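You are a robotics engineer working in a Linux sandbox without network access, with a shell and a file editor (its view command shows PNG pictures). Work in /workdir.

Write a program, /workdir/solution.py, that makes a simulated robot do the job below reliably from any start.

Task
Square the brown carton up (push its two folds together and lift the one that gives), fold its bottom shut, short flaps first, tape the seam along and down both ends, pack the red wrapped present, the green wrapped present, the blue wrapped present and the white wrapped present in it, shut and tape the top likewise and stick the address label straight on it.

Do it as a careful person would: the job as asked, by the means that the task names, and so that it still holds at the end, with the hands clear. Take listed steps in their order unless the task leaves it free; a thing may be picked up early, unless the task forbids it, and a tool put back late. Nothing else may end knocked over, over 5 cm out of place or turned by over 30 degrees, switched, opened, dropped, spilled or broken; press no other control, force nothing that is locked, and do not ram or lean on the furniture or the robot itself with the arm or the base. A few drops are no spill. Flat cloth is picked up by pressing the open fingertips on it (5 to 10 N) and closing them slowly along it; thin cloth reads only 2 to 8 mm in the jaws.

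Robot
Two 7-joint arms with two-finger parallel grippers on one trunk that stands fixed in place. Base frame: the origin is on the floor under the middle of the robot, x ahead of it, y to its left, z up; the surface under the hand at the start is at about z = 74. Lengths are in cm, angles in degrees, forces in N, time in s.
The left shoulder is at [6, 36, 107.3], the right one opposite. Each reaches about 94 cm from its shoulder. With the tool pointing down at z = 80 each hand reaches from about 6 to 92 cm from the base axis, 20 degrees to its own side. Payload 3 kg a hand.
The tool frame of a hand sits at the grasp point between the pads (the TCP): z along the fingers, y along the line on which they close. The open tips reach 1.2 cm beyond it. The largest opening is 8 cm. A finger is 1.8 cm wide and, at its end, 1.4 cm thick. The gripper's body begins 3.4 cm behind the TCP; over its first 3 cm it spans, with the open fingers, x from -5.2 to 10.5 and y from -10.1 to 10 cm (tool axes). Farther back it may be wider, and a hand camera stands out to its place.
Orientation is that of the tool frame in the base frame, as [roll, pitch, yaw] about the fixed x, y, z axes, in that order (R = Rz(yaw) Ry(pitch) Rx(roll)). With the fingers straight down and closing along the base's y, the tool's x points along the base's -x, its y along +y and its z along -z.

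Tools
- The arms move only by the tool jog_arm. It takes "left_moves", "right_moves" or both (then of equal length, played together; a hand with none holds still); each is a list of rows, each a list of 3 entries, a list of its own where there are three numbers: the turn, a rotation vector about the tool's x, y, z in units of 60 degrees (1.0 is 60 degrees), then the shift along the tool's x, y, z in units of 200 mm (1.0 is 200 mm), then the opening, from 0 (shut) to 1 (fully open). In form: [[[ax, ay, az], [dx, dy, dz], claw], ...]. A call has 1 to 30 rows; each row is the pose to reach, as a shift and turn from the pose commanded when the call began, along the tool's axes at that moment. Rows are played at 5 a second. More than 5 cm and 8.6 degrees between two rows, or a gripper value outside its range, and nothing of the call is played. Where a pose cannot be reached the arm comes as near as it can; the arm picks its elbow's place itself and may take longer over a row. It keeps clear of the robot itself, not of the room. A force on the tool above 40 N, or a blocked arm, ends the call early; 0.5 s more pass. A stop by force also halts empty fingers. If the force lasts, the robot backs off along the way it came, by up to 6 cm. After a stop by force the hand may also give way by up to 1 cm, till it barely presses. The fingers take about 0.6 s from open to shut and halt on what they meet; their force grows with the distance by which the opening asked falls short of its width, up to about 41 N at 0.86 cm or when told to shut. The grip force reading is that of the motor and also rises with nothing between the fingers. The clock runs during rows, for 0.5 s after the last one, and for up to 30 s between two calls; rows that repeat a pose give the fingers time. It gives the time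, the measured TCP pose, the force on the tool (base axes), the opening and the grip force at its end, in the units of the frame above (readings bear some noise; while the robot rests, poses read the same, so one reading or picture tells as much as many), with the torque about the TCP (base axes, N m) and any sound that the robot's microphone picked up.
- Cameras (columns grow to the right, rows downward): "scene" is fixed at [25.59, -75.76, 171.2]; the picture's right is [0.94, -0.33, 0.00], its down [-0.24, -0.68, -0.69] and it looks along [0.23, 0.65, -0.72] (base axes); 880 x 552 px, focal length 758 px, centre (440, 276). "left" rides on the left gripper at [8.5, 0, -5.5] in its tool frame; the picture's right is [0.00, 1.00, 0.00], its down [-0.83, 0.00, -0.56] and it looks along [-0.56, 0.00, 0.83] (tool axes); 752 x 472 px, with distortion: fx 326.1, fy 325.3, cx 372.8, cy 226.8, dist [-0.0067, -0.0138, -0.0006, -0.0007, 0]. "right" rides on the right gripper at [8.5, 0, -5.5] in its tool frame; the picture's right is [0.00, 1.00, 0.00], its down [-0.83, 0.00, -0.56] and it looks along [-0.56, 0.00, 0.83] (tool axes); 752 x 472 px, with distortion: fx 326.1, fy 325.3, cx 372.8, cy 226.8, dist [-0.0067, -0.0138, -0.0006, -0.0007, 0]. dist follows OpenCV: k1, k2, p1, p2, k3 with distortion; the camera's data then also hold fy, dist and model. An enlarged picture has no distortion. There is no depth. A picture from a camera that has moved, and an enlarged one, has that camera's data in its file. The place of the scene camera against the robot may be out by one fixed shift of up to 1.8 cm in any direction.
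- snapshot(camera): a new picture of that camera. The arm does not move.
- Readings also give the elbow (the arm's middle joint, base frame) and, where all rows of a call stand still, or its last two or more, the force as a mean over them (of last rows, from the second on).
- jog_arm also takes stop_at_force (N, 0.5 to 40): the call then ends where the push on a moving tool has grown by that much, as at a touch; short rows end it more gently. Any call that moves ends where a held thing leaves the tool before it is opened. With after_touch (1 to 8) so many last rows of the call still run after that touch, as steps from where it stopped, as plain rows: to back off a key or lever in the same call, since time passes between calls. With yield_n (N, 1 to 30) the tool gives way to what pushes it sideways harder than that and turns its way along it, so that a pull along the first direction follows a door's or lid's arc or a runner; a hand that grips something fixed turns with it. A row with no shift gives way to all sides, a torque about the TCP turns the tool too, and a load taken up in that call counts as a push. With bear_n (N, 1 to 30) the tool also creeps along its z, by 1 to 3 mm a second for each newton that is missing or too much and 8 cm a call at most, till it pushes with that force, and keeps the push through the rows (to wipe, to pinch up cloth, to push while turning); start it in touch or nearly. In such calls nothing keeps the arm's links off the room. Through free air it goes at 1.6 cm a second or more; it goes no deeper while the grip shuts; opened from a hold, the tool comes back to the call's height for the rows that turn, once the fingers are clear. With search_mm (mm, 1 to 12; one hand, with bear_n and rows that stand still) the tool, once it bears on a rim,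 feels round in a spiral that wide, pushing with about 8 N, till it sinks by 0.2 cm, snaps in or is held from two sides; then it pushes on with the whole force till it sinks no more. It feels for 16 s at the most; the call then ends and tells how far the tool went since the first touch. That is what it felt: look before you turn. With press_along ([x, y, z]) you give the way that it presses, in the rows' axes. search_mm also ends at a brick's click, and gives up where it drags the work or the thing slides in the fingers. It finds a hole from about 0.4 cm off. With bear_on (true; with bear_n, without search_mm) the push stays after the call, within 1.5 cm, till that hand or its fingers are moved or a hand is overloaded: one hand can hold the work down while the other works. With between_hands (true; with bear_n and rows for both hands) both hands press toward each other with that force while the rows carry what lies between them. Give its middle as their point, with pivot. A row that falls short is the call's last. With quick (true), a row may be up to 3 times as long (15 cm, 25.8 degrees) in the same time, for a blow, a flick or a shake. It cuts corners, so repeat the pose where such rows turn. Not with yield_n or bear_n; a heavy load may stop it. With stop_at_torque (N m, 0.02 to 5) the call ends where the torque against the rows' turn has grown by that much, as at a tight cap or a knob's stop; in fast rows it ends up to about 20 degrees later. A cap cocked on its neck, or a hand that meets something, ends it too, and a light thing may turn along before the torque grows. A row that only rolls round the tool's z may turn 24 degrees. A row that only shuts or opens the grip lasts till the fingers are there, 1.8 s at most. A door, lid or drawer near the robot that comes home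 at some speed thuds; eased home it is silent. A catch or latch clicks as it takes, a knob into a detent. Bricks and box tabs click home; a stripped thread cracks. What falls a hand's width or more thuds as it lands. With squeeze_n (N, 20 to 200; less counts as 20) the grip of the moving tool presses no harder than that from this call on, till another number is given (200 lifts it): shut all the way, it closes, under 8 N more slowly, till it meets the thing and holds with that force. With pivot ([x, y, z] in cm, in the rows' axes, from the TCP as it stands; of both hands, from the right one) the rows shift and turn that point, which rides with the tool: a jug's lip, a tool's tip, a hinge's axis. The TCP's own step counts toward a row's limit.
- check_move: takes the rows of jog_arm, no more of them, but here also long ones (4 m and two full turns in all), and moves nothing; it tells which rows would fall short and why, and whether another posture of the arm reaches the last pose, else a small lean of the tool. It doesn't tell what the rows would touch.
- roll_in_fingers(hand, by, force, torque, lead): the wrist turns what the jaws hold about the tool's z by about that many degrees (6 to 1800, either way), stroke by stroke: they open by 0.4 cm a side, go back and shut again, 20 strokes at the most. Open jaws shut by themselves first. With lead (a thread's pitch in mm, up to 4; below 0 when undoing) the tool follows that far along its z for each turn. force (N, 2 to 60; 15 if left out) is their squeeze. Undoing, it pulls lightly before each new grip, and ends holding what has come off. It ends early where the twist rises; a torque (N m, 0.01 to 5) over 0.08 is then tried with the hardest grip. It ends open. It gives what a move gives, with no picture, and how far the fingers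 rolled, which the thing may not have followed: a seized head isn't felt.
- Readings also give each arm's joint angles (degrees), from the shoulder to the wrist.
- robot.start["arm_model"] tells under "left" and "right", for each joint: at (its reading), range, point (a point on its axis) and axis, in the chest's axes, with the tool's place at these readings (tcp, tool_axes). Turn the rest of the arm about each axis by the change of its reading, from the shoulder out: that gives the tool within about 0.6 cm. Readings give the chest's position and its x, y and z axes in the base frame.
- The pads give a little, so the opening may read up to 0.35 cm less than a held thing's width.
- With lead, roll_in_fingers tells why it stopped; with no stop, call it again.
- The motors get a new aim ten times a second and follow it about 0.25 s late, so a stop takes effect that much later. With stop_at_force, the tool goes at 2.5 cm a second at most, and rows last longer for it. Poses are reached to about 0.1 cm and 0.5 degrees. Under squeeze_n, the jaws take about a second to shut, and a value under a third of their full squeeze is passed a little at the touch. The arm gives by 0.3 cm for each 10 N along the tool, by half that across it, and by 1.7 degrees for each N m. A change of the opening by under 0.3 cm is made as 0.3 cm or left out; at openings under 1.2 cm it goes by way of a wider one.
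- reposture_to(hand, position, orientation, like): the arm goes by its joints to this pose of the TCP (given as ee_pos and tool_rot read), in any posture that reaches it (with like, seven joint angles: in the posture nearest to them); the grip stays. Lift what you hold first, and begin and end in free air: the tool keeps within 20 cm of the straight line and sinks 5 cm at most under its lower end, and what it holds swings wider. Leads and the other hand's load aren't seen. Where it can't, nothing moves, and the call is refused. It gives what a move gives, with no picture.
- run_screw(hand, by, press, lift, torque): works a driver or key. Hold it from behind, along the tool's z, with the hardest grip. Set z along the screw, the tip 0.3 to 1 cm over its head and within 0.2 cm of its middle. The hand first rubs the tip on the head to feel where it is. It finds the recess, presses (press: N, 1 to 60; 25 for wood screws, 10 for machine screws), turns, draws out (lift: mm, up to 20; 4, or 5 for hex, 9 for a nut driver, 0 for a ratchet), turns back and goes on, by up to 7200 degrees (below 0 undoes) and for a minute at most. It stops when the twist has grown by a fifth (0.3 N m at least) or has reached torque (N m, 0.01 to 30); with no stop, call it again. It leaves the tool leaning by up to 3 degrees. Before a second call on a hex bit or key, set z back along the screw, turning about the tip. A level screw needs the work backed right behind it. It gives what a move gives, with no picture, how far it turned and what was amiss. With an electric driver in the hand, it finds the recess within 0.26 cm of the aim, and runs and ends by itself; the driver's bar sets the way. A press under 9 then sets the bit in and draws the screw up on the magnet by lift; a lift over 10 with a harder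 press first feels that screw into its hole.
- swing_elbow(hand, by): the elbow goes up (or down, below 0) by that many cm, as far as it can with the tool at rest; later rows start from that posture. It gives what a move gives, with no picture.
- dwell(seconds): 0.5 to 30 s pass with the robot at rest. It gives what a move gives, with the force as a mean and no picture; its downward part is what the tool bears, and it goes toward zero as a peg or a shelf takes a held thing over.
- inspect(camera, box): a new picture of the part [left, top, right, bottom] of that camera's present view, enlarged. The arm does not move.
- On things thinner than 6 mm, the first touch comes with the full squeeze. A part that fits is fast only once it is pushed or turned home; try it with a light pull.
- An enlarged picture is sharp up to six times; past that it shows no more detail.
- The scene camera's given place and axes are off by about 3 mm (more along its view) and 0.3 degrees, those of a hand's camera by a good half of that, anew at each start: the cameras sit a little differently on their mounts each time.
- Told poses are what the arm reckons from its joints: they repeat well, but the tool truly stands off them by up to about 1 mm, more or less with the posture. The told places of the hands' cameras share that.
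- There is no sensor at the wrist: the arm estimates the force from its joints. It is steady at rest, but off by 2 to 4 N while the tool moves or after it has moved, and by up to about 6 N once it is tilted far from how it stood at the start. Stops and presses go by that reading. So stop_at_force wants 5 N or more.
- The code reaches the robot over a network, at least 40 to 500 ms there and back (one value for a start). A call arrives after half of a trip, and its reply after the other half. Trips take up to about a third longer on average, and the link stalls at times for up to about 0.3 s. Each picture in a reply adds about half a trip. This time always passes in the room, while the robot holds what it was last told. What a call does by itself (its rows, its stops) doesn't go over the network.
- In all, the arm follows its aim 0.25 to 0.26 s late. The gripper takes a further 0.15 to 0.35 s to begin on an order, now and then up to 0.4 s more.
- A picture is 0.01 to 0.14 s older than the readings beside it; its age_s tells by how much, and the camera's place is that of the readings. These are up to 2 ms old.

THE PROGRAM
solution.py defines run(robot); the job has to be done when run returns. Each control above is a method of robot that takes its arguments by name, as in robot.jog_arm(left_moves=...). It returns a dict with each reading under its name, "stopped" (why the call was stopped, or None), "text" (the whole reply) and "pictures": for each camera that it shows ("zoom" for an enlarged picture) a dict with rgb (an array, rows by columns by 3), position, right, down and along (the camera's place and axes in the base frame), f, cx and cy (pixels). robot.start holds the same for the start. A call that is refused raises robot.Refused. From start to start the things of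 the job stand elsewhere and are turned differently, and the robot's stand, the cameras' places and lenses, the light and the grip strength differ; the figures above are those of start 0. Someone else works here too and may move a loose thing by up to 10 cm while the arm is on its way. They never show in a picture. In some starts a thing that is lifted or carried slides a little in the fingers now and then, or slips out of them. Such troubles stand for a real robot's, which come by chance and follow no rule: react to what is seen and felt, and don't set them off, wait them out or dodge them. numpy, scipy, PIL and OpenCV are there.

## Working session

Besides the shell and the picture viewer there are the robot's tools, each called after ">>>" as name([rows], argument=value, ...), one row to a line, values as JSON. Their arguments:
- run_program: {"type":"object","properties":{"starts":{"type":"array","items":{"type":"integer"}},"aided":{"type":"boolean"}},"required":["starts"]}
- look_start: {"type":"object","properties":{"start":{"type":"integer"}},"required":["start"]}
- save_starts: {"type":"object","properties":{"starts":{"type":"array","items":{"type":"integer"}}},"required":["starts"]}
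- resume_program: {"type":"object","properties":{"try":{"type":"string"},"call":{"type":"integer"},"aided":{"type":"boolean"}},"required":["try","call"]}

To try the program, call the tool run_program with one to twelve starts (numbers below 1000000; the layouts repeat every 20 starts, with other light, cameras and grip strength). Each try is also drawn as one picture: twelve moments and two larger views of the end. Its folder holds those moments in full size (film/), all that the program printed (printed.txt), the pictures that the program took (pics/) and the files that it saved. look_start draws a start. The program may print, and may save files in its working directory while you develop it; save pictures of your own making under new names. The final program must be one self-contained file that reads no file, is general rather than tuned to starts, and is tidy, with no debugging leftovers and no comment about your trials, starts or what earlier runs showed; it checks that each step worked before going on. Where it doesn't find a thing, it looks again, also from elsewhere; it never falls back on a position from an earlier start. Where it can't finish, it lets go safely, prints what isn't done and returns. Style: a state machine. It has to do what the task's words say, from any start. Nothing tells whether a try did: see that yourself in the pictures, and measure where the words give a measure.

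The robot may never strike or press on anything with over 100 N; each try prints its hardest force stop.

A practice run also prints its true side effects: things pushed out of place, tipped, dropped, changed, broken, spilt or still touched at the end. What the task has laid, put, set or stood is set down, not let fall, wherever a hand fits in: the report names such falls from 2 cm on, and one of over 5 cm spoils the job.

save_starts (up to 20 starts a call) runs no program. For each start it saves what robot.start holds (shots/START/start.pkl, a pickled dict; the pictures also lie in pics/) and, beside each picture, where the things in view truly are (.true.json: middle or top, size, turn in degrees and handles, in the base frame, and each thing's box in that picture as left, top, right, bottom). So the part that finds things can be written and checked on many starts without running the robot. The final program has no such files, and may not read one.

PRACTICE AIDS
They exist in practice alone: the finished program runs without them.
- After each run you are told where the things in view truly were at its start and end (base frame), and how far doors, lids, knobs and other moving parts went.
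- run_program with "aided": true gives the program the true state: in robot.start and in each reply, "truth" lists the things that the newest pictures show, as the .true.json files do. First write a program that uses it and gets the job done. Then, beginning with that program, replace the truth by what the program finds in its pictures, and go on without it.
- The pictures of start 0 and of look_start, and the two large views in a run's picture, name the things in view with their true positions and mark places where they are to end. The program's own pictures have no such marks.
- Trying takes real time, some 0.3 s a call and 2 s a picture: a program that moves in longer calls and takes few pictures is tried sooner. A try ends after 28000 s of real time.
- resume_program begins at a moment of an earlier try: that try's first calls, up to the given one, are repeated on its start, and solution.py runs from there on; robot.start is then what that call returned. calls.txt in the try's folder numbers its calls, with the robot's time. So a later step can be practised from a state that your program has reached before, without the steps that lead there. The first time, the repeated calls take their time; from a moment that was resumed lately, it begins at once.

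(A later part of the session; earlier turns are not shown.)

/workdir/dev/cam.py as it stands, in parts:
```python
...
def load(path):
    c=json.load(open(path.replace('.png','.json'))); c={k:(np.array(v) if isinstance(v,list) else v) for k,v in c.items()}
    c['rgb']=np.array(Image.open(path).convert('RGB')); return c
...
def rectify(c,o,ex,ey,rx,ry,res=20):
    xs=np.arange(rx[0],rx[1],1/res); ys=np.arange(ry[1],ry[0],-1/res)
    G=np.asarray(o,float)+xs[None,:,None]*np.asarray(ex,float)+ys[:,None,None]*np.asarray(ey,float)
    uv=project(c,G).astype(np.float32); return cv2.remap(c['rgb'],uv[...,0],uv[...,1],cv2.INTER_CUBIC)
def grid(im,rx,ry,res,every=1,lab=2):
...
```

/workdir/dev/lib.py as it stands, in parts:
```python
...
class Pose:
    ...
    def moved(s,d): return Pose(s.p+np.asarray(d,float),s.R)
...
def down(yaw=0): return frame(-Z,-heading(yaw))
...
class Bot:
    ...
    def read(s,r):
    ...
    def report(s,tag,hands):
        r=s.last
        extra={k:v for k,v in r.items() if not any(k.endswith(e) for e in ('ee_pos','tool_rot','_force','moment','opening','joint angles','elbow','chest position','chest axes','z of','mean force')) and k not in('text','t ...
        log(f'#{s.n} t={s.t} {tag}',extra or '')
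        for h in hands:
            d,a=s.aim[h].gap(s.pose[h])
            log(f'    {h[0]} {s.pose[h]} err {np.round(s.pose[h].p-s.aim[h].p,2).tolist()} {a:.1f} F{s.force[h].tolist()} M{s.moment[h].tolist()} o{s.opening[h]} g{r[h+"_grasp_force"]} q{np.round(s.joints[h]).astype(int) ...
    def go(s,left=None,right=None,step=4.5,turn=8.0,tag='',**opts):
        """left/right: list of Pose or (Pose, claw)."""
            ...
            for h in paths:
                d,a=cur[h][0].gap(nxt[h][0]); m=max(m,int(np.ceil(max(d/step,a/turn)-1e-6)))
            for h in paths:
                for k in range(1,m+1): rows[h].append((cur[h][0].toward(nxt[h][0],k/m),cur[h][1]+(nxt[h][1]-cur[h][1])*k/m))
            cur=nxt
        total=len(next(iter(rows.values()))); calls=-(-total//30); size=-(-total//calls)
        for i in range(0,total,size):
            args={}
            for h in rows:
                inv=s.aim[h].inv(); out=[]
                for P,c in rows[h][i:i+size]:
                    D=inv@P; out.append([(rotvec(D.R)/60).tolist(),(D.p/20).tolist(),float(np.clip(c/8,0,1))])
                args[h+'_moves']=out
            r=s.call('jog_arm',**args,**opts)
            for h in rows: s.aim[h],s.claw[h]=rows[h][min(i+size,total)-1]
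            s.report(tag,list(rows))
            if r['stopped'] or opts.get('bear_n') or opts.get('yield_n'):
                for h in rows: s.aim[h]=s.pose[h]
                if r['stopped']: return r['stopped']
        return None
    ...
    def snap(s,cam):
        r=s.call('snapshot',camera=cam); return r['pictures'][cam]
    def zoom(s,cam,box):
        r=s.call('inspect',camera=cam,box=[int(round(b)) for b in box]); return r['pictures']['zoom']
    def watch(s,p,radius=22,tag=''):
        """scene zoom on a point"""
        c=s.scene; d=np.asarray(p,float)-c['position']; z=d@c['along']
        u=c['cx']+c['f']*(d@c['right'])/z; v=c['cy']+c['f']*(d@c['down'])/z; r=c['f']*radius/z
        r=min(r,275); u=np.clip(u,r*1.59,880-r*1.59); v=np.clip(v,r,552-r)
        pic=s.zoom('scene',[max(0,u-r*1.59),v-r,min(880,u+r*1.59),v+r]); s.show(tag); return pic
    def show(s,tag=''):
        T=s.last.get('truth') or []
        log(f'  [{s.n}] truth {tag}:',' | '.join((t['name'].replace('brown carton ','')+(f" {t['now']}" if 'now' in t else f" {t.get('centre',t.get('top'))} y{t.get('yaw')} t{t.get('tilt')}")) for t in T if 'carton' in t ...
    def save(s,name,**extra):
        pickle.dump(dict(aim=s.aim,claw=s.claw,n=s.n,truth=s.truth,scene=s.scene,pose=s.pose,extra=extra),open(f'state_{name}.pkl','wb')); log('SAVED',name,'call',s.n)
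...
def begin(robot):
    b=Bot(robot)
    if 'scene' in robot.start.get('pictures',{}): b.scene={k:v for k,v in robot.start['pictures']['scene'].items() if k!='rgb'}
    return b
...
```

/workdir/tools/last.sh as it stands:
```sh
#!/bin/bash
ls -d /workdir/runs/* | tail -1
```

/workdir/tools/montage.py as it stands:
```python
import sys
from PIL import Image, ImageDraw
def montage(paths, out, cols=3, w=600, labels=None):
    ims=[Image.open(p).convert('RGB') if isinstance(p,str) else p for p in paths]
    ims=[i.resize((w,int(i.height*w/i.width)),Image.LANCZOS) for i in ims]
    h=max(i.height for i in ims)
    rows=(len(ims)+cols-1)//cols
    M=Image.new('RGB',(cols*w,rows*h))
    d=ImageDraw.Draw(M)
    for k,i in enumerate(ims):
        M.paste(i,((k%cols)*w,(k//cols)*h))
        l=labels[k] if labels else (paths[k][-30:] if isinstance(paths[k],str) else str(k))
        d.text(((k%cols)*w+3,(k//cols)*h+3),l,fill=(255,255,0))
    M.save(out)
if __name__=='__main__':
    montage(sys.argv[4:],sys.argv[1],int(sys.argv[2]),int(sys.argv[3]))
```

View /workdir/view/m1.png

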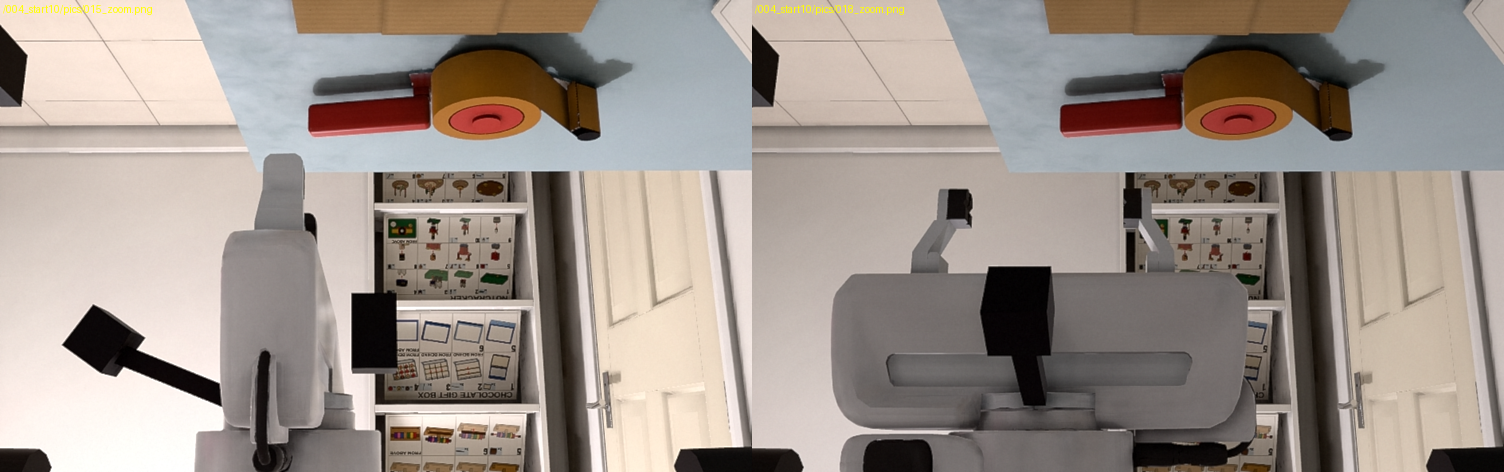

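View /workdir/view/m2.png

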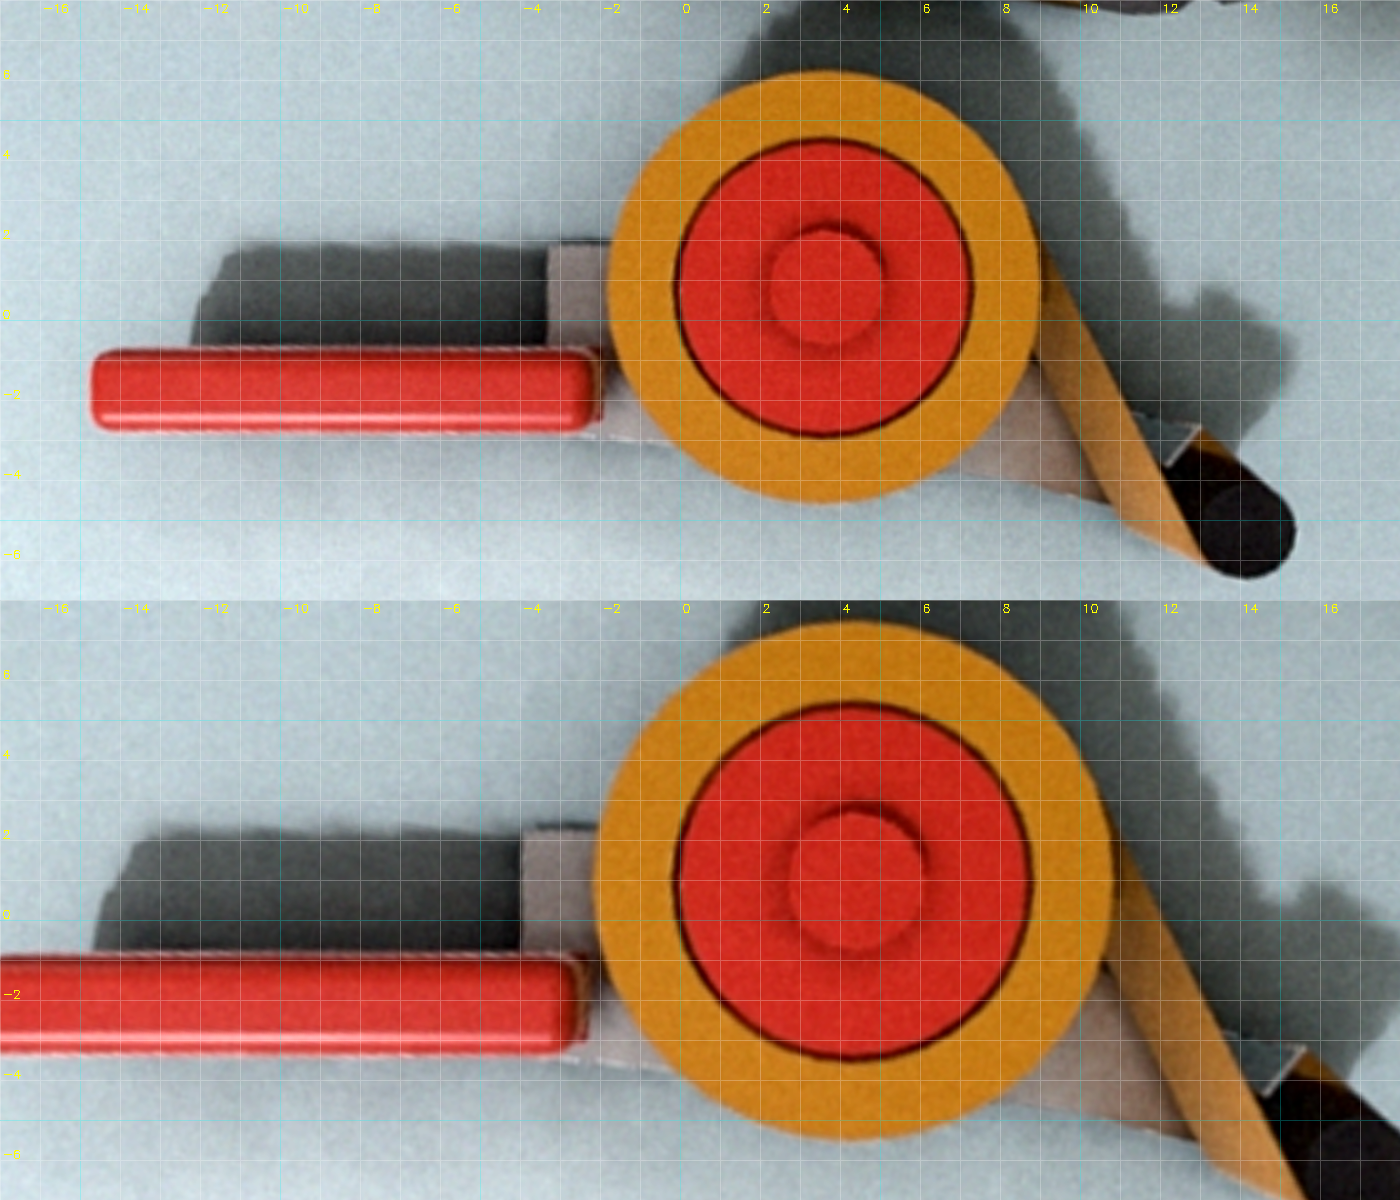

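```bash
cd /workdir; python3 - <<'E'
import sys; sys.path.insert(0,'dev')
from cam import *; from lib import *
d='runs/004_start10/pics/'
ims=[]
c=load(d+'014_left.png'); im=rectify(c,[51.2,-8.35,98.83],-X,Z,(-12,12),(-3,22),28); ims.append(grid(im,(-12,12),(-3,22),28))
c=load(d+'018_zoom.png'); im=rectify(c,[51.23,-8.38,98.84],X,Z,(-12,12),(-3,22),28); ims.append(grid(im,(-12,12),(-3,22),28))
Image.fromarray(np.hstack(ims)).save('view/m2.png')
E
```

```text
(no output)
```

View /workdir/view/m2.png

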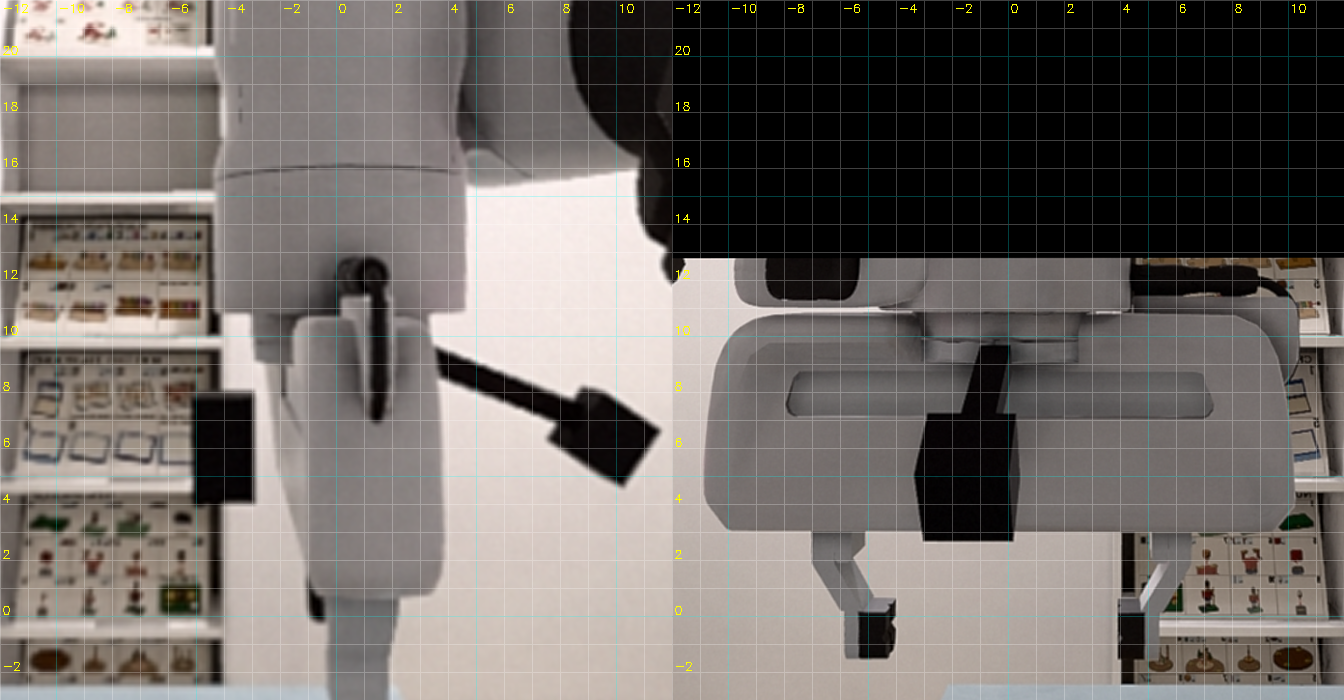

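```bash
cd /workdir; python3 - <<'E'
import re
s=open('dev/lib.py').read()
s=s.replace("""            if r['stopped'] or opts.get('bear_n') or opts.get('yield_n'):
""","""            for h in rows:
                if any(k.startswith(h+' hand out of reach') for k in r): s.aim[h]=s.pose[h]
            if r['stopped'] or opts.get('bear_n') or opts.get('yield_n'):
""")
open('dev/lib.py','w').write(s)
E
cat > solution.py <<'E'
import sys; sys.path.insert(0,'/workdir/dev')
from lib import *
def run(robot):
    b=begin(robot)
    x=61.5
    L=Pose([x,5+0.9+1.5,75.4],down(-90)); R=Pose([x,-32-0.9-1.5,75.4],down(90))
    b.go(left=(L.moved([0,0,10]),4),right=(R.moved([0,0,10]),4))
    b.go(left=L,right=R,step=2)
    b.go(left=L.moved([0,-1.4,0]),step=1)
    b.save('a')
    b.go(right=R.moved([0,3,0]),step=0.2,stop_at_force=8)
    b.watch([x,-13,80],25)
    P=b.aim['right']
    def at(th): return P.moved([0,15*(1-np.cos(np.radians(th))),15*np.sin(np.radians(th))])
    for a0,a1 in ((0,8),(8,20),(20,35),(35,50)):
        b.go(right=[at(t) for t in np.linspace(a0,a1,6)[1:]])
        b.watch([x,-13,80],25,tag=str(a1))
    b.save('b')
    b.go(right=[at(t) for t in np.linspace(50,0,12)[1:]])
    b.watch([x,-13,80],25,tag='back')
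E
cat > tools/v.sh <<'E'
#!/bin/bash
# montage of the newest run's pictures: v.sh cols width [sed range]
cd /workdir; d=${RUN:-$(tools/last.sh)}
python3 tools/montage.py view/m.png ${1:-3} ${2:-500} $(ls $d/pics/*.png | grep -v /000_ | sed -n "${3:-1,\$p}")
E
chmod +x tools/v.sh
```

```text
(no output)
```

>>> run_program(starts=[10], aided=true)

```text
start 10: the program ran to its end; ended at 20 s after 15 calls; force stops 1, the hardest at 60 N; side effects: parcel back is still touched; picture: runs/005_start10/film.png
truly, at the start (base frame, cm): brown carton middle [61.5, -6.0, 74.2], turned -90.0 degrees; wrapped present middle [60.8, 24.4, 76.5], turned -83.0 degrees; brown carton inside top [57.0, -6.0, 81.8], turned -90.0 degrees; wrapped present middle [61.4, 14.4, 76.7], turned -90.0 degrees; wrapped present middle [52.4, 23.8, 76.2], turned -88.0 degrees; wrapped present middle [53.0, 13.8, 76.4], turned -81.0 degrees; address label middle [75.4, 19.5, 81.5], turned -90.0 degrees; brown carton back bottom flap middle [52.6, -21.0, 75.1], turned to 0.0 degrees (shut 90.0, open 0.0); brown carton front bottom flap middle [52.6, -6.0, 74.2], turned to 0.0 degrees (shut 90.0, open 0.0); brown carton right bottom flap middle [53.0, -24.5, 74.4], turned to -0.0 degrees (shut 90.0, open 0.0); brown carton left bottom flap middle [53.0, -2.5, 74.8], turned to 0.0 degrees (shut 90.0, open 0.0); brown carton back wall middle [61.5, -21.0, 75.1], turned to 178.0 degrees (shut 90.0, open 0.0); present board middle [56.9, 19.1, 74.4], turned -86.0 degrees; brown carton right wall middle [61.5, -24.5, 74.4], turned to 2.0 degrees (shut 90.0, open 0.0); brown carton left wall middle [61.5, -2.5, 74.8], turned to 2.0 degrees (shut 90.0, open 0.0); brown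 carton back top flap middle [70.4, -21.0, 75.1], turned to 0.0 degrees (shut 90.0, open 0.0)
truly, at the end (base frame, cm): brown carton middle [61.6, -5.7, 74.6], turned -90.0 degrees; wrapped present middle [60.8, 24.4, 76.5], turned -83.0 degrees; brown carton inside top [57.1, -6.0, 82.2], turned -90.0 degrees; wrapped present middle [61.4, 14.4, 76.7], turned -90.0 degrees; wrapped present middle [52.4, 23.8, 76.2], turned -88.0 degrees; wrapped present middle [53.0, 13.8, 76.4], turned -81.0 degrees; address label middle [75.4, 19.5, 81.5], turned -90.0 degrees; brown carton left wall middle [61.6, -2.2, 75.3], turned to 2.0 degrees (shut 90.0, open 0.0); brown carton right wall middle [61.6, -24.2, 74.2], turned to 2.0 degrees (shut 90.0, open 0.0); red tape gun middle [63.5, -43.1, 76.9], turned 9.0 degrees; brown carton back wall middle [61.6, -20.7, 74.9], turned to 178.0 degrees (shut 90.0, open 0.0); brown carton left top flap middle [70.0, -2.2, 75.3], turned to 0.0 degrees (shut 90.0, open 0.0); brown carton left bottom flap middle [53.1, -2.2, 75.3], turned to 0.0 degrees (shut 90.0, open 0.0); brown carton right bottom flap middle [53.1, -24.2, 74.2], turned to 0.1 degrees (shut 90.0, open 0.0); present board middle [56.9, 19.1, 74.4], turned -86.0 degrees; brown carton back top flap middle [70.4, -20.7, 74.9], turned to 0.0 degrees (shut 90.0, open 0.0)
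truly, parts that move: brown carton back bottom flap turns from 90 (shut) to 0 (open) degrees: 0 at the start, 0 to 0 on the way, 0 at the end; brown carton front bottom flap turns from 90 (shut) to 0 (open) degrees: 0 at the start, 0 to 0 on the way, 0 at the end; brown carton right bottom flap turns from 90 (shut) to 0 (open) degrees: -0 at the start, -0 to 0.1 on the way, 0.1 at the end; brown carton left bottom flap turns from 90 (shut) to 0 (open) degrees: 0 at the start, 0 to 0 on the way, 0 at the end; brown carton back wall turns from 90 (shut) to 0 (open) degrees: 178 at the start, 178 to 178 on the way, 178 at the end; brown carton right wall turns from 90 (shut) to 0 (open) degrees: 2 at the start, 2 to 2 on the way, 2 at the end; brown carton left wall turns from 90 (shut) to 0 (open) degrees: 2 at the start, 2 to 2 on the way, 2 at the end; brown carton back top flap turns from 90 (shut) to 0 (open) degrees: 0 at the start, 0 to 0 on the way, 0 at the end
```

```bash
cd /workdir; d=$(tools/last.sh); cat $d/log.txt; tools/v.sh 3 560
```

```text
#1 t=3.2  
    l P([61.5, 7.42, 85.42] z[0.0, 0.0, -1.0] x[0.0, 1.0, 0.0]) err [0.0, 0.02, 0.02] 0.2 F[-1.6, 0.2, 1.5] M[0.14, -0.17, 0.0] o4.02 g0.1 q[12, 31, 16, 111, -13, 40, -54]
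    r P([61.46, -34.41, 85.43] z[0.0, -0.0, -1.0] x[0.0, -1.0, 0.0]) err [-0.04, -0.01, 0.03] 0.2 F[1.8, 0.6, 0.0] M[-0.14, 0.12, -0.02] o4.06 g0.0 q[2, 21, -1, 126, 0, 33, -88]
#2 t=4.9  
    l P([61.57, 7.39, 75.39] z[0.0, 0.0, -1.0] x[-0.0, 1.0, 0.0]) err [0.07, -0.01, -0.01] 0.2 F[0.1, 0.0, 0.8] M[0.11, 0.06, 0.03] o4.02 g0.1 q[15, 43, 12, 107, -17, 31, -52]
    r P([61.45, -34.35, 75.4] z[-0.0, -0.0, -1.0] x[-0.0, -1.0, 0.0]) err [-0.05, 0.05, 0.0] 0.2 F[2.0, -0.2, 0.3] M[-0.07, 0.17, 0.1] o4.06 g0.2 q[2, 35, 0, 124, 0, 22, -88]
#3 t=5.9  
    l P([61.52, 5.98, 75.38] z[0.0, 0.0, -1.0] x[0.0, 1.0, 0.0]) err [0.02, -0.02, -0.02] 0.1 F[-0.7, 1.6, 0.1] M[-0.17, -0.09, -0.04] o4.02 g0.0 q[16, 44, 12, 106, -17, 32, -51]
SAVED a call 3
#4 t=9.1  {'stopped': "stopped in row 12 (right hand): the force on the tool changed by as much as was asked; the commanded pose now lies on the row's line, as far along as the tool got", 'stopped in row 12 (right hand)': "the force on the tool changed by as much as was asked; the commanded pose now lies on the row's line, as far along as the tool got"}
    r P([61.53, -32.53, 75.44] z[-0.0, -0.0, -1.0] x[-0.0, -1.0, 0.0]) err [0.03, -1.13, 0.04] 0.2 F[3.1, -1.3, -0.1] M[0.03, 0.35, 0.07] o4.06 g0.0 q[4, 35, 0, 123, -1, 22, -86]
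  [5] truth : brown carton [61.5, -5.7, 74.2] y-90.0 t0 | inside [57.1, -5.6, 81.9] y-90.0 tNone | left wall 2.0 | right wall 2.0 | red tape gun [63.5, -43.1, 76.9] y9.0 t0 | back wall 178.0 | left top flap 0.0 | right top flap -0.0 | left bottom flap 0.0 | right bottom flap -0.0
#6 t=10.9  
    r P([61.52, -32.43, 77.56] z[-0.0, -0.0, -1.0] x[-0.0, -1.0, 0.0]) err [-0.01, -0.05, 0.03] 0.0 F[0.4, -1.2, -1.9] M[0.13, 0.03, -0.14] o4.06 g0.0 q[3, 32, 0, 124, -1, 24, -86]
  [7] truth 8: brown carton [61.5, -5.7, 74.2] y-90.0 t0 | inside [57.1, -5.7, 81.8] y-90.0 tNone | left wall 2.0 | right wall 2.0 | red tape gun [63.5, -43.1, 76.9] y9.0 t0 | left top flap 0.0 | left bottom flap 0.0 | back wall 178.0 | right top flap -0.0 | right bottom flap -0.0
#8 t=12.8  
    r P([61.46, -31.63, 80.55] z[-0.0, -0.0, -1.0] x[-0.0, -1.0, 0.0]) err [-0.07, -0.0, -0.02] 0.0 F[1.5, -1.2, -2.0] M[0.14, 0.03, -0.16] o4.06 g0.0 q[4, 27, 0, 125, -1, 28, -85]
  [9] truth 20: brown carton [61.5, -5.7, 74.2] y-90.0 t0 | inside [57.1, -5.7, 81.8] y-90.0 tNone | left wall 2.0 | right wall 2.0 | left top flap 0.0 | left bottom flap 0.0 | back wall 178.0 | red tape gun [63.5, -43.1, 76.9] y9.0 t0 | right bottom flap -0.0 | right top flap -0.0
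#10 t=14.7  
    r P([61.5, -29.83, 84.02] z[-0.0, -0.0, -1.0] x[-0.0, -1.0, 0.0]) err [-0.03, -0.01, -0.02] 0.0 F[0.9, -0.5, -1.9] M[0.06, 0.04, -0.02] o4.06 g0.0 q[5, 23, 1, 126, -1, 32, -83]
  [11] truth 35: brown carton [61.5, -5.7, 74.2] y-90.0 t0 | inside [57.1, -5.7, 81.8] y-90.0 tNone | left wall 2.0 | right wall 2.0 | left top flap 0.0 | left bottom flap 0.0 | back wall 178.0 | right top flap -0.0 | right bottom flap -0.0 | front top flap 0.0
#12 t=16.6  
    r P([61.47, -27.19, 86.88] z[0.0, -0.0, -1.0] x[0.0, -1.0, 0.0]) err [-0.06, -0.02, -0.05] 0.1 F[0.8, -1.6, -2.2] M[0.17, -0.08, 0.03] o4.06 g0.1 q[7, 20, 2, 125, -2, 35, -80]
  [13] truth 50: brown carton [61.5, -5.7, 74.2] y-90.0 t0 | inside [57.1, -5.7, 81.8] y-90.0 tNone | left wall 2.0 | left top flap 0.0 | left bottom flap 0.0 | right wall 2.0 | back wall 178.0 | front top flap 0.0 | front bottom flap 0.0 | right bottom flap -0.0
SAVED b call 13
#14 t=19.9  {'stopped': 'stopped in row 11 (right hand): the force on the tool passed its limit at 60 N (the readings are from after the stop); the commanded pose is now the measured one', 'stops so far': '1, the hardest at 60 N', 'stopped in row 11 (right hand)': 'the force on the tool passed its limit at 60 N (the readings are from after the stop); the commanded pose is now the measured one'}
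    r P([61.55, -32.57, 75.97] z[-0.0, -0.0, -1.0] x[-0.0, -1.0, 0.0]) err [0.02, -0.04, 0.53] 0.0 F[1.9, -0.2, 1.6] M[0.0, 0.14, -0.06] o4.02 g0.0 q[2, 34, 1, 123, -2, 23, -85]
  [15] truth back: brown carton [61.6, -5.7, 74.6] y-90.0 t2 | inside [57.1, -6.0, 82.2] y-90.0 tNone | left wall 2.0 | right wall 2.0 | red tape gun [63.5, -43.1, 76.9] y9.0 t0 | back wall 178.0 | left top flap 0.0 | left bottom flap 0.0 | right top flap 0.1 | right bottom flap 0.1
```

View /workdir/view/m.png

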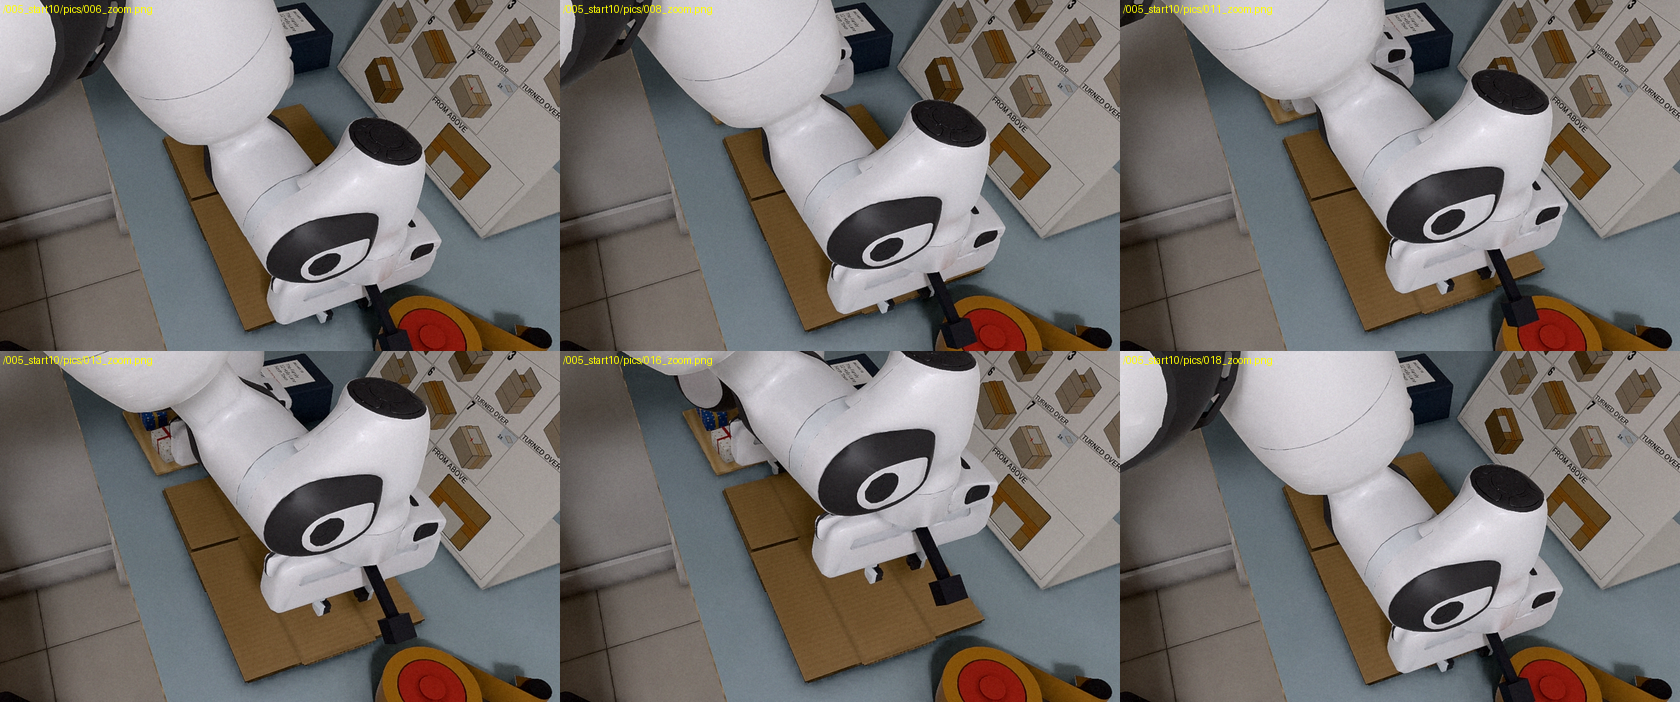

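```bash
cd /workdir; python3 - <<'E'
s=open('dev/lib.py').read()
s=s.replace("""k not in('text','t','pictures','truth') and v}""","""k not in('text','t','pictures','truth') and not k.startswith('stopped in') and v}
        extra={k:str(v)[:110] for k,v in extra.items()}""")
s=s.replace("""t['name'].replace('brown carton ','')+""","""t['name'].replace('brown carton ','').replace(' flap','').replace('bottom','B').replace('top','T')+""")
s=s.replace("""for t in T if 'carton' in t['name'] and 'leaflet' not in t['name'] or 'gun' in t['name']))""","""for t in sorted(T,key=lambda t:(t['name'][-9:],t['name'])) if ('carton' in t['name'] and 'leaflet' not in t['name'] and 'inside' not in t['name'] and abs(t.get('now',1))>0.5) or 'gun' in t['name']))""")
open('dev/lib.py','w').write(s)
E
cat > solution.py <<'E'
import sys; sys.path.insert(0,'/workdir/dev')
from lib import *
def run(robot):
    b=begin(robot); b.load('/workdir/runs/005_start10/state_a.pkl')
    x=61.5
    R=b.aim['right']
    b.go(right=R.moved([0,3,0]),step=0.2,stop_at_force=8)
    for i in range(3):
        b.go(right=b.aim['right'].moved([0,0.15,0])); b.report('',['left'])
    P=b.aim['right']
    def at(th): return P.moved([0,15*(1-np.cos(np.radians(th))),15*np.sin(np.radians(th))])
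    for a0,a1 in ((0,4),(4,10),(10,20),(20,35),(35,50)):
        b.go(right=[at(t) for t in np.linspace(a0,a1,6)[1:]])
        b.watch([x,-13,80],25,tag=str(a1))
    b.save('b')
    b.go(right=P.moved([0,-1,14]),step=1)
    b.watch([x,-13,80],25,tag='back')
E
```

```text
(no output)
```

>>> resume_program(try="005_start10", call=3, aided=true)

```text
start 10: the program ran to its end; ended at 23 s after 16 calls; force stops 1, the hardest at 45 N; side effects: none; picture: runs/006_start10/film.png
truly, at the start (base frame, cm): brown carton middle [61.5, -6.0, 74.2], turned -90.0 degrees; wrapped present middle [60.8, 24.4, 76.5], turned -83.0 degrees; brown carton inside top [57.0, -6.0, 81.8], turned -90.0 degrees; wrapped present middle [61.4, 14.4, 76.7], turned -90.0 degrees; wrapped present middle [52.4, 23.8, 76.2], turned -88.0 degrees; wrapped present middle [53.0, 13.8, 76.4], turned -81.0 degrees; address label middle [75.4, 19.5, 81.5], turned -90.0 degrees; brown carton back bottom flap middle [52.6, -21.0, 75.1], turned to 0.0 degrees (shut 90.0, open 0.0); brown carton front bottom flap middle [52.6, -6.0, 74.2], turned to 0.0 degrees (shut 90.0, open 0.0); brown carton right bottom flap middle [53.0, -24.5, 74.4], turned to -0.0 degrees (shut 90.0, open 0.0); brown carton left bottom flap middle [53.0, -2.5, 74.8], turned to 0.0 degrees (shut 90.0, open 0.0); brown carton back wall middle [61.5, -21.0, 75.1], turned to 178.0 degrees (shut 90.0, open 0.0); present board middle [56.9, 19.1, 74.4], turned -86.0 degrees; brown carton right wall middle [61.5, -24.5, 74.4], turned to 2.0 degrees (shut 90.0, open 0.0); brown carton left wall middle [61.5, -2.5, 74.8], turned to 2.0 degrees (shut 90.0, open 0.0); brown carton back top flap middle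 [70.4, -21.0, 75.1], turned to 0.0 degrees (shut 90.0, open 0.0)
truly, at the end (base frame, cm): brown carton middle [61.8, -4.4, 74.2], turned -90.0 degrees; wrapped present middle [60.8, 24.4, 76.5], turned -83.0 degrees; brown carton inside top [57.3, -4.3, 81.9], turned -90.0 degrees; wrapped present middle [61.4, 14.4, 76.7], turned -90.0 degrees; wrapped present middle [52.4, 23.8, 76.2], turned -88.0 degrees; wrapped present middle [53.0, 13.8, 76.4], turned -81.0 degrees; address label middle [75.4, 19.5, 81.5], turned -90.0 degrees; brown carton left wall middle [61.8, -0.8, 74.8], turned to 2.0 degrees (shut 90.0, open 0.0); brown carton left top flap middle [70.3, -0.9, 74.8], turned to 0.2 degrees (shut 90.0, open 0.0); brown carton left bottom flap middle [53.3, -0.8, 74.8], turned to 0.2 degrees (shut 90.0, open 0.0); present board middle [56.9, 19.1, 74.4], turned -86.0 degrees; brown carton front top flap middle [70.6, -4.4, 74.2], turned to -0.0 degrees (shut 90.0, open 0.0); brown carton front bottom flap middle [52.9, -4.3, 74.2], turned to -0.0 degrees (shut 90.0, open 0.0); red tape gun middle [63.5, -43.1, 76.9], turned 9.0 degrees; brown carton right wall middle [61.7, -22.9, 74.4], turned to 2.0 degrees (shut 90.0, open 0.0); brown carton back wall middle [61.7, -19.3, 75.1], turned to 178.0 degrees (shut 90.0, open 0.0)
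truly, parts that move: brown carton back bottom flap turns from 90 (shut) to 0 (open) degrees: 0 at the start, 0 to 0 on the way, 0 at the end; brown carton front bottom flap turns from 90 (shut) to 0 (open) degrees: 0 at the start, 0 to 0 on the way, -0 at the end; brown carton right bottom flap turns from 90 (shut) to 0 (open) degrees: -0 at the start, -0 to -0 on the way, -0 at the end; brown carton left bottom flap turns from 90 (shut) to 0 (open) degrees: 0 at the start, 0 to 0.2 on the way, 0.2 at the end; brown carton back wall turns from 90 (shut) to 0 (open) degrees: 178 at the start, 178 to 178 on the way, 178 at the end; brown carton right wall turns from 90 (shut) to 0 (open) degrees: 2 at the start, 2 to 2 on the way, 2 at the end; brown carton left wall turns from 90 (shut) to 0 (open) degrees: 2 at the start, 2 to 2 on the way, 2 at the end; brown carton back top flap turns from 90 (shut) to 0 (open) degrees: 0 at the start, 0 to 0 on the way, 0 at the end
```

```bash
cd /workdir; d=$(tools/last.sh); cat $d/log.txt; cat $d/calls.txt | head -5; tools/v.sh 3 400
```

```text
#4 t=9.1  {'stopped': 'stopped in row 12 (right hand): the force on the tool changed by as much as was asked; the commanded pose now '}
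    r P([61.49, -32.53, 75.42] z[-0.0, -0.0, -1.0] x[-0.0, -1.0, 0.0]) err [-0.01, -1.13, 0.02] 0.2 F[3.0, -0.9, -0.2] M[0.0, 0.35, 0.07] o4.06 g0.2 q[4, 35, 0, 123, -1, 22, -86]
#5 t=9.9  
    r P([61.46, -32.48, 75.43] z[-0.0, -0.0, -1.0] x[-0.0, -1.0, 0.0]) err [-0.03, -0.1, 0.01] 0.0 F[1.8, -1.9, 0.0] M[-0.14, 0.19, -0.03] o4.06 g0.1 q[4, 35, 0, 123, -1, 22, -86]
#5 t=9.9  
    l P([61.61, 6.33, 75.37] z[0.0, 0.0, -1.0] x[0.0, 1.0, 0.0]) err [0.11, 0.33, -0.03] 0.1 F[-1.1, 2.5, 1.0] M[-0.11, -0.12, -0.04] o4.02 g0.0 q[16, 44, 12, 106, -17, 32, -51]
#6 t=10.7  
    r P([61.53, -32.41, 75.44] z[-0.0, -0.01, -1.0] x[-0.0, -1.0, 0.01]) err [0.04, -0.18, 0.02] 0.1 F[1.1, -3.7, 0.7] M[-0.15, 0.11, -0.03] o4.02 g0.0 q[4, 35, 0, 123, -1, 22, -86]
#6 t=10.7  
    l P([61.59, 6.37, 75.38] z[0.0, 0.0, -1.0] x[0.0, 1.0, 0.0]) err [0.09, 0.37, -0.02] 0.2 F[-1.0, 3.3, 1.1] M[-0.03, -0.1, -0.03] o4.02 g0.1 q[16, 44, 12, 106, -17, 32, -51]
#7 t=11.6  
    r P([61.53, -32.34, 75.42] z[-0.0, -0.01, -1.0] x[-0.0, -1.0, 0.01]) err [0.04, -0.26, 0.0] 0.1 F[1.7, -5.0, 0.7] M[-0.17, 0.21, -0.06] o4.02 g0.1 q[4, 35, 0, 123, -1, 22, -85]
#7 t=11.6  
    l P([61.6, 6.42, 75.38] z[0.0, 0.0, -1.0] x[0.0, 1.0, 0.0]) err [0.1, 0.42, -0.02] 0.2 F[-1.3, 4.7, 1.4] M[-0.03, -0.13, -0.07] o4.02 g0.1 q[16, 44, 12, 106, -17, 32, -51]
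#8 t=13.2  
    r P([61.48, -32.3, 76.42] z[-0.0, -0.01, -1.0] x[-0.0, -1.0, 0.01]) err [-0.01, -0.26, -0.05] 0.1 F[1.9, -5.6, -1.1] M[-0.08, 0.18, -0.22] o4.06 g0.0 q[4, 33, 0, 124, -1, 23, -85]
  [9] truth 4: red tape gun [63.5, -43.1, 76.9] y9.0 t0 | back wall 178.0 | right wall 2.0 | left wall 2.0 | brown carton [61.5, -5.4, 74.4] y-90.0 t1
#10 t=15.1  
    r P([61.56, -32.14, 77.96] z[-0.0, -0.01, -1.0] x[-0.0, -1.0, 0.01]) err [0.07, -0.29, -0.06] 0.2 F[0.5, -6.5, -3.5] M[-0.13, 0.0, -0.15] o4.06 g0.1 q[4, 31, 0, 124, -1, 25, -85]
  [11] truth 10: red tape gun [63.5, -43.1, 76.9] y9.0 t0 | back wall 178.0 | right wall 2.0 | left wall 2.0 | brown carton [61.6, -5.4, 74.9] y-90.0 t4
#12 t=16.9  
    r P([61.51, -31.74, 80.58] z[-0.0, -0.01, -1.0] x[-0.0, -1.0, 0.01]) err [0.02, -0.56, 0.03] 0.3 F[1.6, -11.3, -1.5] M[-0.11, 0.02, -0.11] o4.06 g0.1 q[4, 27, 0, 125, -1, 28, -84]
  [13] truth 20: red tape gun [63.5, -43.1, 76.9] y9.0 t0 | back wall 178.0 | right wall 2.0 | left wall 2.0 | brown carton [61.6, -5.2, 75.7] y-90.0 t8
#14 t=18.8  
    r P([61.6, -30.52, 84.24] z[-0.0, -0.01, -1.0] x[-0.01, -1.0, 0.01]) err [0.11, -1.15, 0.22] 0.5 F[0.4, -23.0, 3.9] M[-0.21, -0.02, 0.09] o4.06 g0.1 q[5, 23, 0, 125, -2, 32, -83]
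  [15] truth 35: back wall 178.0 | right wall 2.0 | left wall 2.0 | brown carton [61.7, -4.5, 76.8] y-90.0 t14
#16 t=20.8  {'stopped': 'stopped in row 5 (right hand): the force on the tool passed its limit at 45 N (the readings are from after the', 'stops so far': '1, the hardest at 45 N'}
    r P([61.72, -28.95, 87.02] z[-0.0, -0.02, -1.0] x[-0.0, -1.0, 0.02]) err [0.23, -2.23, 0.11] 0.9 F[2.2, 0.0, -0.6] M[0.05, 0.18, 0.0] o4.06 g0.1 q[6, 20, 1, 125, -2, 36, -81]
  [17] truth 50: back wall 178.0 | right wall 2.0 | left wall 2.0 | brown carton [61.8, -4.4, 74.2] y-90.0 t0
SAVED b call 17
#18 t=22.9  {'stops so far': '1, the hardest at 45 N'}
    r P([61.52, -33.16, 89.4] z[-0.0, 0.0, -1.0] x[-0.01, -1.0, -0.0]) err [0.03, -0.08, -0.02] 0.3 F[1.2, 1.7, -2.2] M[-0.19, 0.18, -0.14] o4.06 g0.1 q[2, 16, 1, 126, 0, 38, -87]
  [19] truth back: red tape gun [63.5, -43.1, 76.9] y9.0 t0 | back wall 178.0 | right wall 2.0 | left wall 2.0 | brown carton [61.8, -4.4, 74.2] y-90.0 t0
1 3.2 s jog_arm
2 4.9 s jog_arm
3 5.9 s jog_arm
4 9.1 s jog_arm
5 9.9 s jog_arm
```

```bash
cd /workdir; cat > solution.py <<'E'
import sys; sys.path.insert(0,'/workdir/dev')
from lib import *
def run(robot):
    b=begin(robot); b.load('/workdir/runs/005_start10/state_a.pkl')
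    x=61.5
    R=b.aim['right']
    b.go(right=R.moved([0,3,0]),step=0.2,stop_at_force=8)
    b.go(right=b.aim['right'].moved([0,0.6,0]),left=b.aim['left'].moved([0,-0.6,0]),step=0.2)
    b.save('a')
    P=b.aim['left']
    def at(th): return P.moved([0,-22*(1-np.cos(np.radians(th))),22*np.sin(np.radians(th))])
    for a0,a1 in ((0,3),(3,7),(7,14),(14,22),(22,35)):
        if b.go(left=[at(t) for t in np.linspace(a0,a1,6)[1:]]): break
        if a1==3: b.zoom('left',[276,270,476,400]); b.zoom('right',[276,270,476,400])
        b.snap('right'); b.show(str(a1))
    b.save('b')
E
```

```text
(no output)
```

>>> resume_program(try="005_start10", call=3, aided=true)

```text
start 10: the program ran to its end; ended at 20 s after 14 calls; force stops 0; side effects: parcel is still touched; parcel back is still touched; parcel left is still touched; picture: runs/007_start10/film.png
truly, at the start (base frame, cm): brown carton middle [61.5, -6.0, 74.2], turned -90.0 degrees; wrapped present middle [60.8, 24.4, 76.5], turned -83.0 degrees; brown carton inside top [57.0, -6.0, 81.8], turned -90.0 degrees; wrapped present middle [61.4, 14.4, 76.7], turned -90.0 degrees; wrapped present middle [52.4, 23.8, 76.2], turned -88.0 degrees; wrapped present middle [53.0, 13.8, 76.4], turned -81.0 degrees; address label middle [75.4, 19.5, 81.5], turned -90.0 degrees; brown carton back bottom flap middle [52.6, -21.0, 75.1], turned to 0.0 degrees (shut 90.0, open 0.0); brown carton front bottom flap middle [52.6, -6.0, 74.2], turned to 0.0 degrees (shut 90.0, open 0.0); brown carton right bottom flap middle [53.0, -24.5, 74.4], turned to -0.0 degrees (shut 90.0, open 0.0); brown carton left bottom flap middle [53.0, -2.5, 74.8], turned to 0.0 degrees (shut 90.0, open 0.0); brown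 carton back wall middle [61.5, -21.0, 75.1], turned to 178.0 degrees (shut 90.0, open 0.0); present board middle [56.9, 19.1, 74.4], turned -86.0 degrees; brown carton right wall middle [61.5, -24.5, 74.4], turned to 2.0 degrees (shut 90.0, open 0.0); brown carton left wall middle [61.5, -2.5, 74.8], turned to 2.0 degrees (shut 90.0, open 0.0); brown carton back top flap middle [70.4, -21.0, 75.1], turned to 0.0 degrees (shut 90.0, open 0.0)
truly, at the end (base frame, cm): brown carton middle [61.6, -7.6, 80.6], turned -90.0 degrees; wrapped present middle [60.8, 24.4, 76.5], turned -83.0 degrees; brown carton inside top [57.1, -12.0, 86.8], turned -90.0 degrees; wrapped present middle [61.4, 14.4, 76.7], turned -90.0 degrees; wrapped present middle [52.4, 23.8, 76.2], turned -88.0 degrees; wrapped present middle [53.0, 13.8, 76.4], turned -81.0 degrees; address label middle [75.4, 19.5, 81.5], turned -90.0 degrees; brown carton left wall middle [61.6, -6.2, 87.6], turned to 37.5 degrees (shut 90.0, open 0.0); brown carton right wall middle [61.5, -24.2, 74.4], turned to 37.5 degrees (shut 90.0, open 0.0); red tape gun middle [63.5, -43.1, 76.9], turned 9.0 degrees; brown carton back wall middle [61.5, -22.8, 81.4], turned to 142.5 degrees (shut 90.0, open 0.0); brown carton left top flap middle [70.1, -6.3, 87.6], turned to -0.0 degrees (shut 90.0, open 0.0); brown carton left bottom flap middle [53.2, -6.2, 87.6], turned to -0.0 degrees (shut 90.0, open 0.0); brown carton right bottom flap middle [53.0, -24.1, 74.4], turned to -0.0 degrees (shut 90.0, open 0.0); brown carton back bottom flap middle [52.7, -22.7, 81.4], turned to -0.0 degrees (shut 90.0, open 0.0); brown carton back top flap middle [70.4, -22.9, 81.4], turned to -0.0 degrees (shut 90.0, open 0.0)
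truly, parts that move: brown carton back bottom flap turns from 90 (shut) to 0 (open) degrees: 0 at the start, 0 to 0 on the way, -0 at the end; brown carton front bottom flap turns from 90 (shut) to 0 (open) degrees: 0 at the start, 0 to 0 on the way, 0 at the end; brown carton right bottom flap turns from 90 (shut) to 0 (open) degrees: -0 at the start, -0 to -0 on the way, -0 at the end; brown carton left bottom flap turns from 90 (shut) to 0 (open) degrees: 0 at the start, 0 to 0 on the way, -0 at the end; brown carton back wall turns from 90 (shut) to 0 (open) degrees: 178 at the start, 142.5 to 178 on the way, 142.5 at the end; brown carton right wall turns from 90 (shut) to 0 (open) degrees: 2 at the start, 2 to 37.5 on the way, 37.5 at the end; brown carton left wall turns from 90 (shut) to 0 (open) degrees: 2 at the start, 2 to 37.5 on the way, 37.5 at the end; brown carton back top flap turns from 90 (shut) to 0 (open) degrees: 0 at the start, 0 to 0 on the way, -0 at the end
```

```bash
cd /workdir; d=$(tools/last.sh); cat $d/log.txt; tools/v.sh 3 500
```

```text
#4 t=9.1  {'stopped': 'stopped in row 12 (right hand): the force on the tool changed by as much as was asked; the commanded pose now '}
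    r P([61.49, -32.53, 75.42] z[-0.0, -0.0, -1.0] x[-0.0, -1.0, 0.0]) err [-0.01, -1.13, 0.02] 0.2 F[3.0, -0.9, -0.2] M[0.0, 0.35, 0.07] o4.06 g0.2 q[4, 35, 0, 123, -1, 22, -86]
#5 t=10.3  
    l P([61.71, 6.21, 75.37] z[0.0, 0.01, -1.0] x[0.0, 1.0, 0.01]) err [0.21, 0.81, -0.03] 0.5 F[-1.0, 13.1, 1.9] M[0.09, -0.18, -0.16] o4.02 g0.4 q[16, 44, 12, 106, -17, 32, -51]
    r P([61.54, -32.56, 75.42] z[-0.0, -0.01, -1.0] x[-0.0, -1.0, 0.01]) err [0.05, -0.63, 0.0] 0.2 F[2.7, -14.6, 0.2] M[-0.02, 0.3, 0.04] o4.02 g0.1 q[4, 35, 0, 123, -1, 22, -85]
SAVED a call 5
#6 t=11.9  
    l P([61.67, 6.24, 76.38] z[0.0, 0.01, -1.0] x[0.0, 1.0, 0.01]) err [0.17, 0.87, -0.17] 0.6 F[1.3, 12.4, -1.3] M[0.2, -0.01, -0.12] o4.02 g0.6 q[16, 43, 12, 106, -17, 33, -51]
  [9] truth 3: red tape gun [63.5, -43.1, 76.9] y9.0 t0 | back wall 178.0 | right wall 2.0 | left wall 2.0 | brown carton [61.6, -5.6, 74.9] y-90.0 t2
#10 t=14.3  
    l P([61.68, 6.12, 77.95] z[-0.0, 0.01, -1.0] x[0.0, 1.0, 0.01]) err [0.18, 0.88, -0.13] 0.7 F[-0.1, 12.7, 0.7] M[0.33, -0.02, -0.23] o4.02 g0.5 q[16, 41, 13, 107, -16, 35, -51]
  [11] truth 7: red tape gun [63.5, -43.1, 76.9] y9.0 t0 | back wall 178.0 | right wall 2.0 | left wall 2.0 | brown carton [61.6, -5.7, 76.0] y-90.0 t4
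#12 t=16.1  
    l P([61.74, 5.75, 80.62] z[-0.0, 0.01, -1.0] x[0.0, 1.0, 0.01]) err [0.24, 1.0, -0.1] 0.7 F[-1.2, 16.9, 0.6] M[0.2, -0.08, -0.33] o4.02 g0.6 q[15, 38, 14, 107, -15, 37, -51]
  [13] truth 14: red tape gun [63.5, -43.1, 76.9] y9.0 t0 | back wall 178.0 | right wall 2.0 | left wall 2.0 | brown carton [61.6, -6.0, 77.8] y-90.0 t8
#14 t=18.0  
    l P([61.73, 4.63, 83.67] z[0.0, 0.01, -1.0] x[0.0, 1.0, 0.01]) err [0.23, 0.83, 0.03] 0.6 F[-1.0, 15.3, 4.3] M[0.15, -0.04, -0.23] o4.02 g0.1 q[15, 35, 15, 106, -14, 41, -51]
  [15] truth 22: red tape gun [63.5, -43.1, 76.9] y9.0 t0 | back wall 156.3 | right wall 23.7 | left wall 23.7 | brown carton [61.6, -6.4, 78.3] y-90.0 t22
#16 t=19.9  
    l P([61.79, 2.17, 88.29] z[0.0, 0.01, -1.0] x[0.0, 1.0, 0.01]) err [0.29, 0.75, 0.27] 0.5 F[-2.6, 14.5, 8.3] M[0.03, -0.11, -0.23] o4.02 g0.2 q[16, 32, 17, 103, -13, 46, -51]
  [17] truth 35: red tape gun [63.5, -43.1, 76.9] y9.0 t0 | back wall 142.5 | right wall 37.5 | left wall 37.5 | brown carton [61.6, -7.6, 80.6] y-90.0 t36
SAVED b call 17
```

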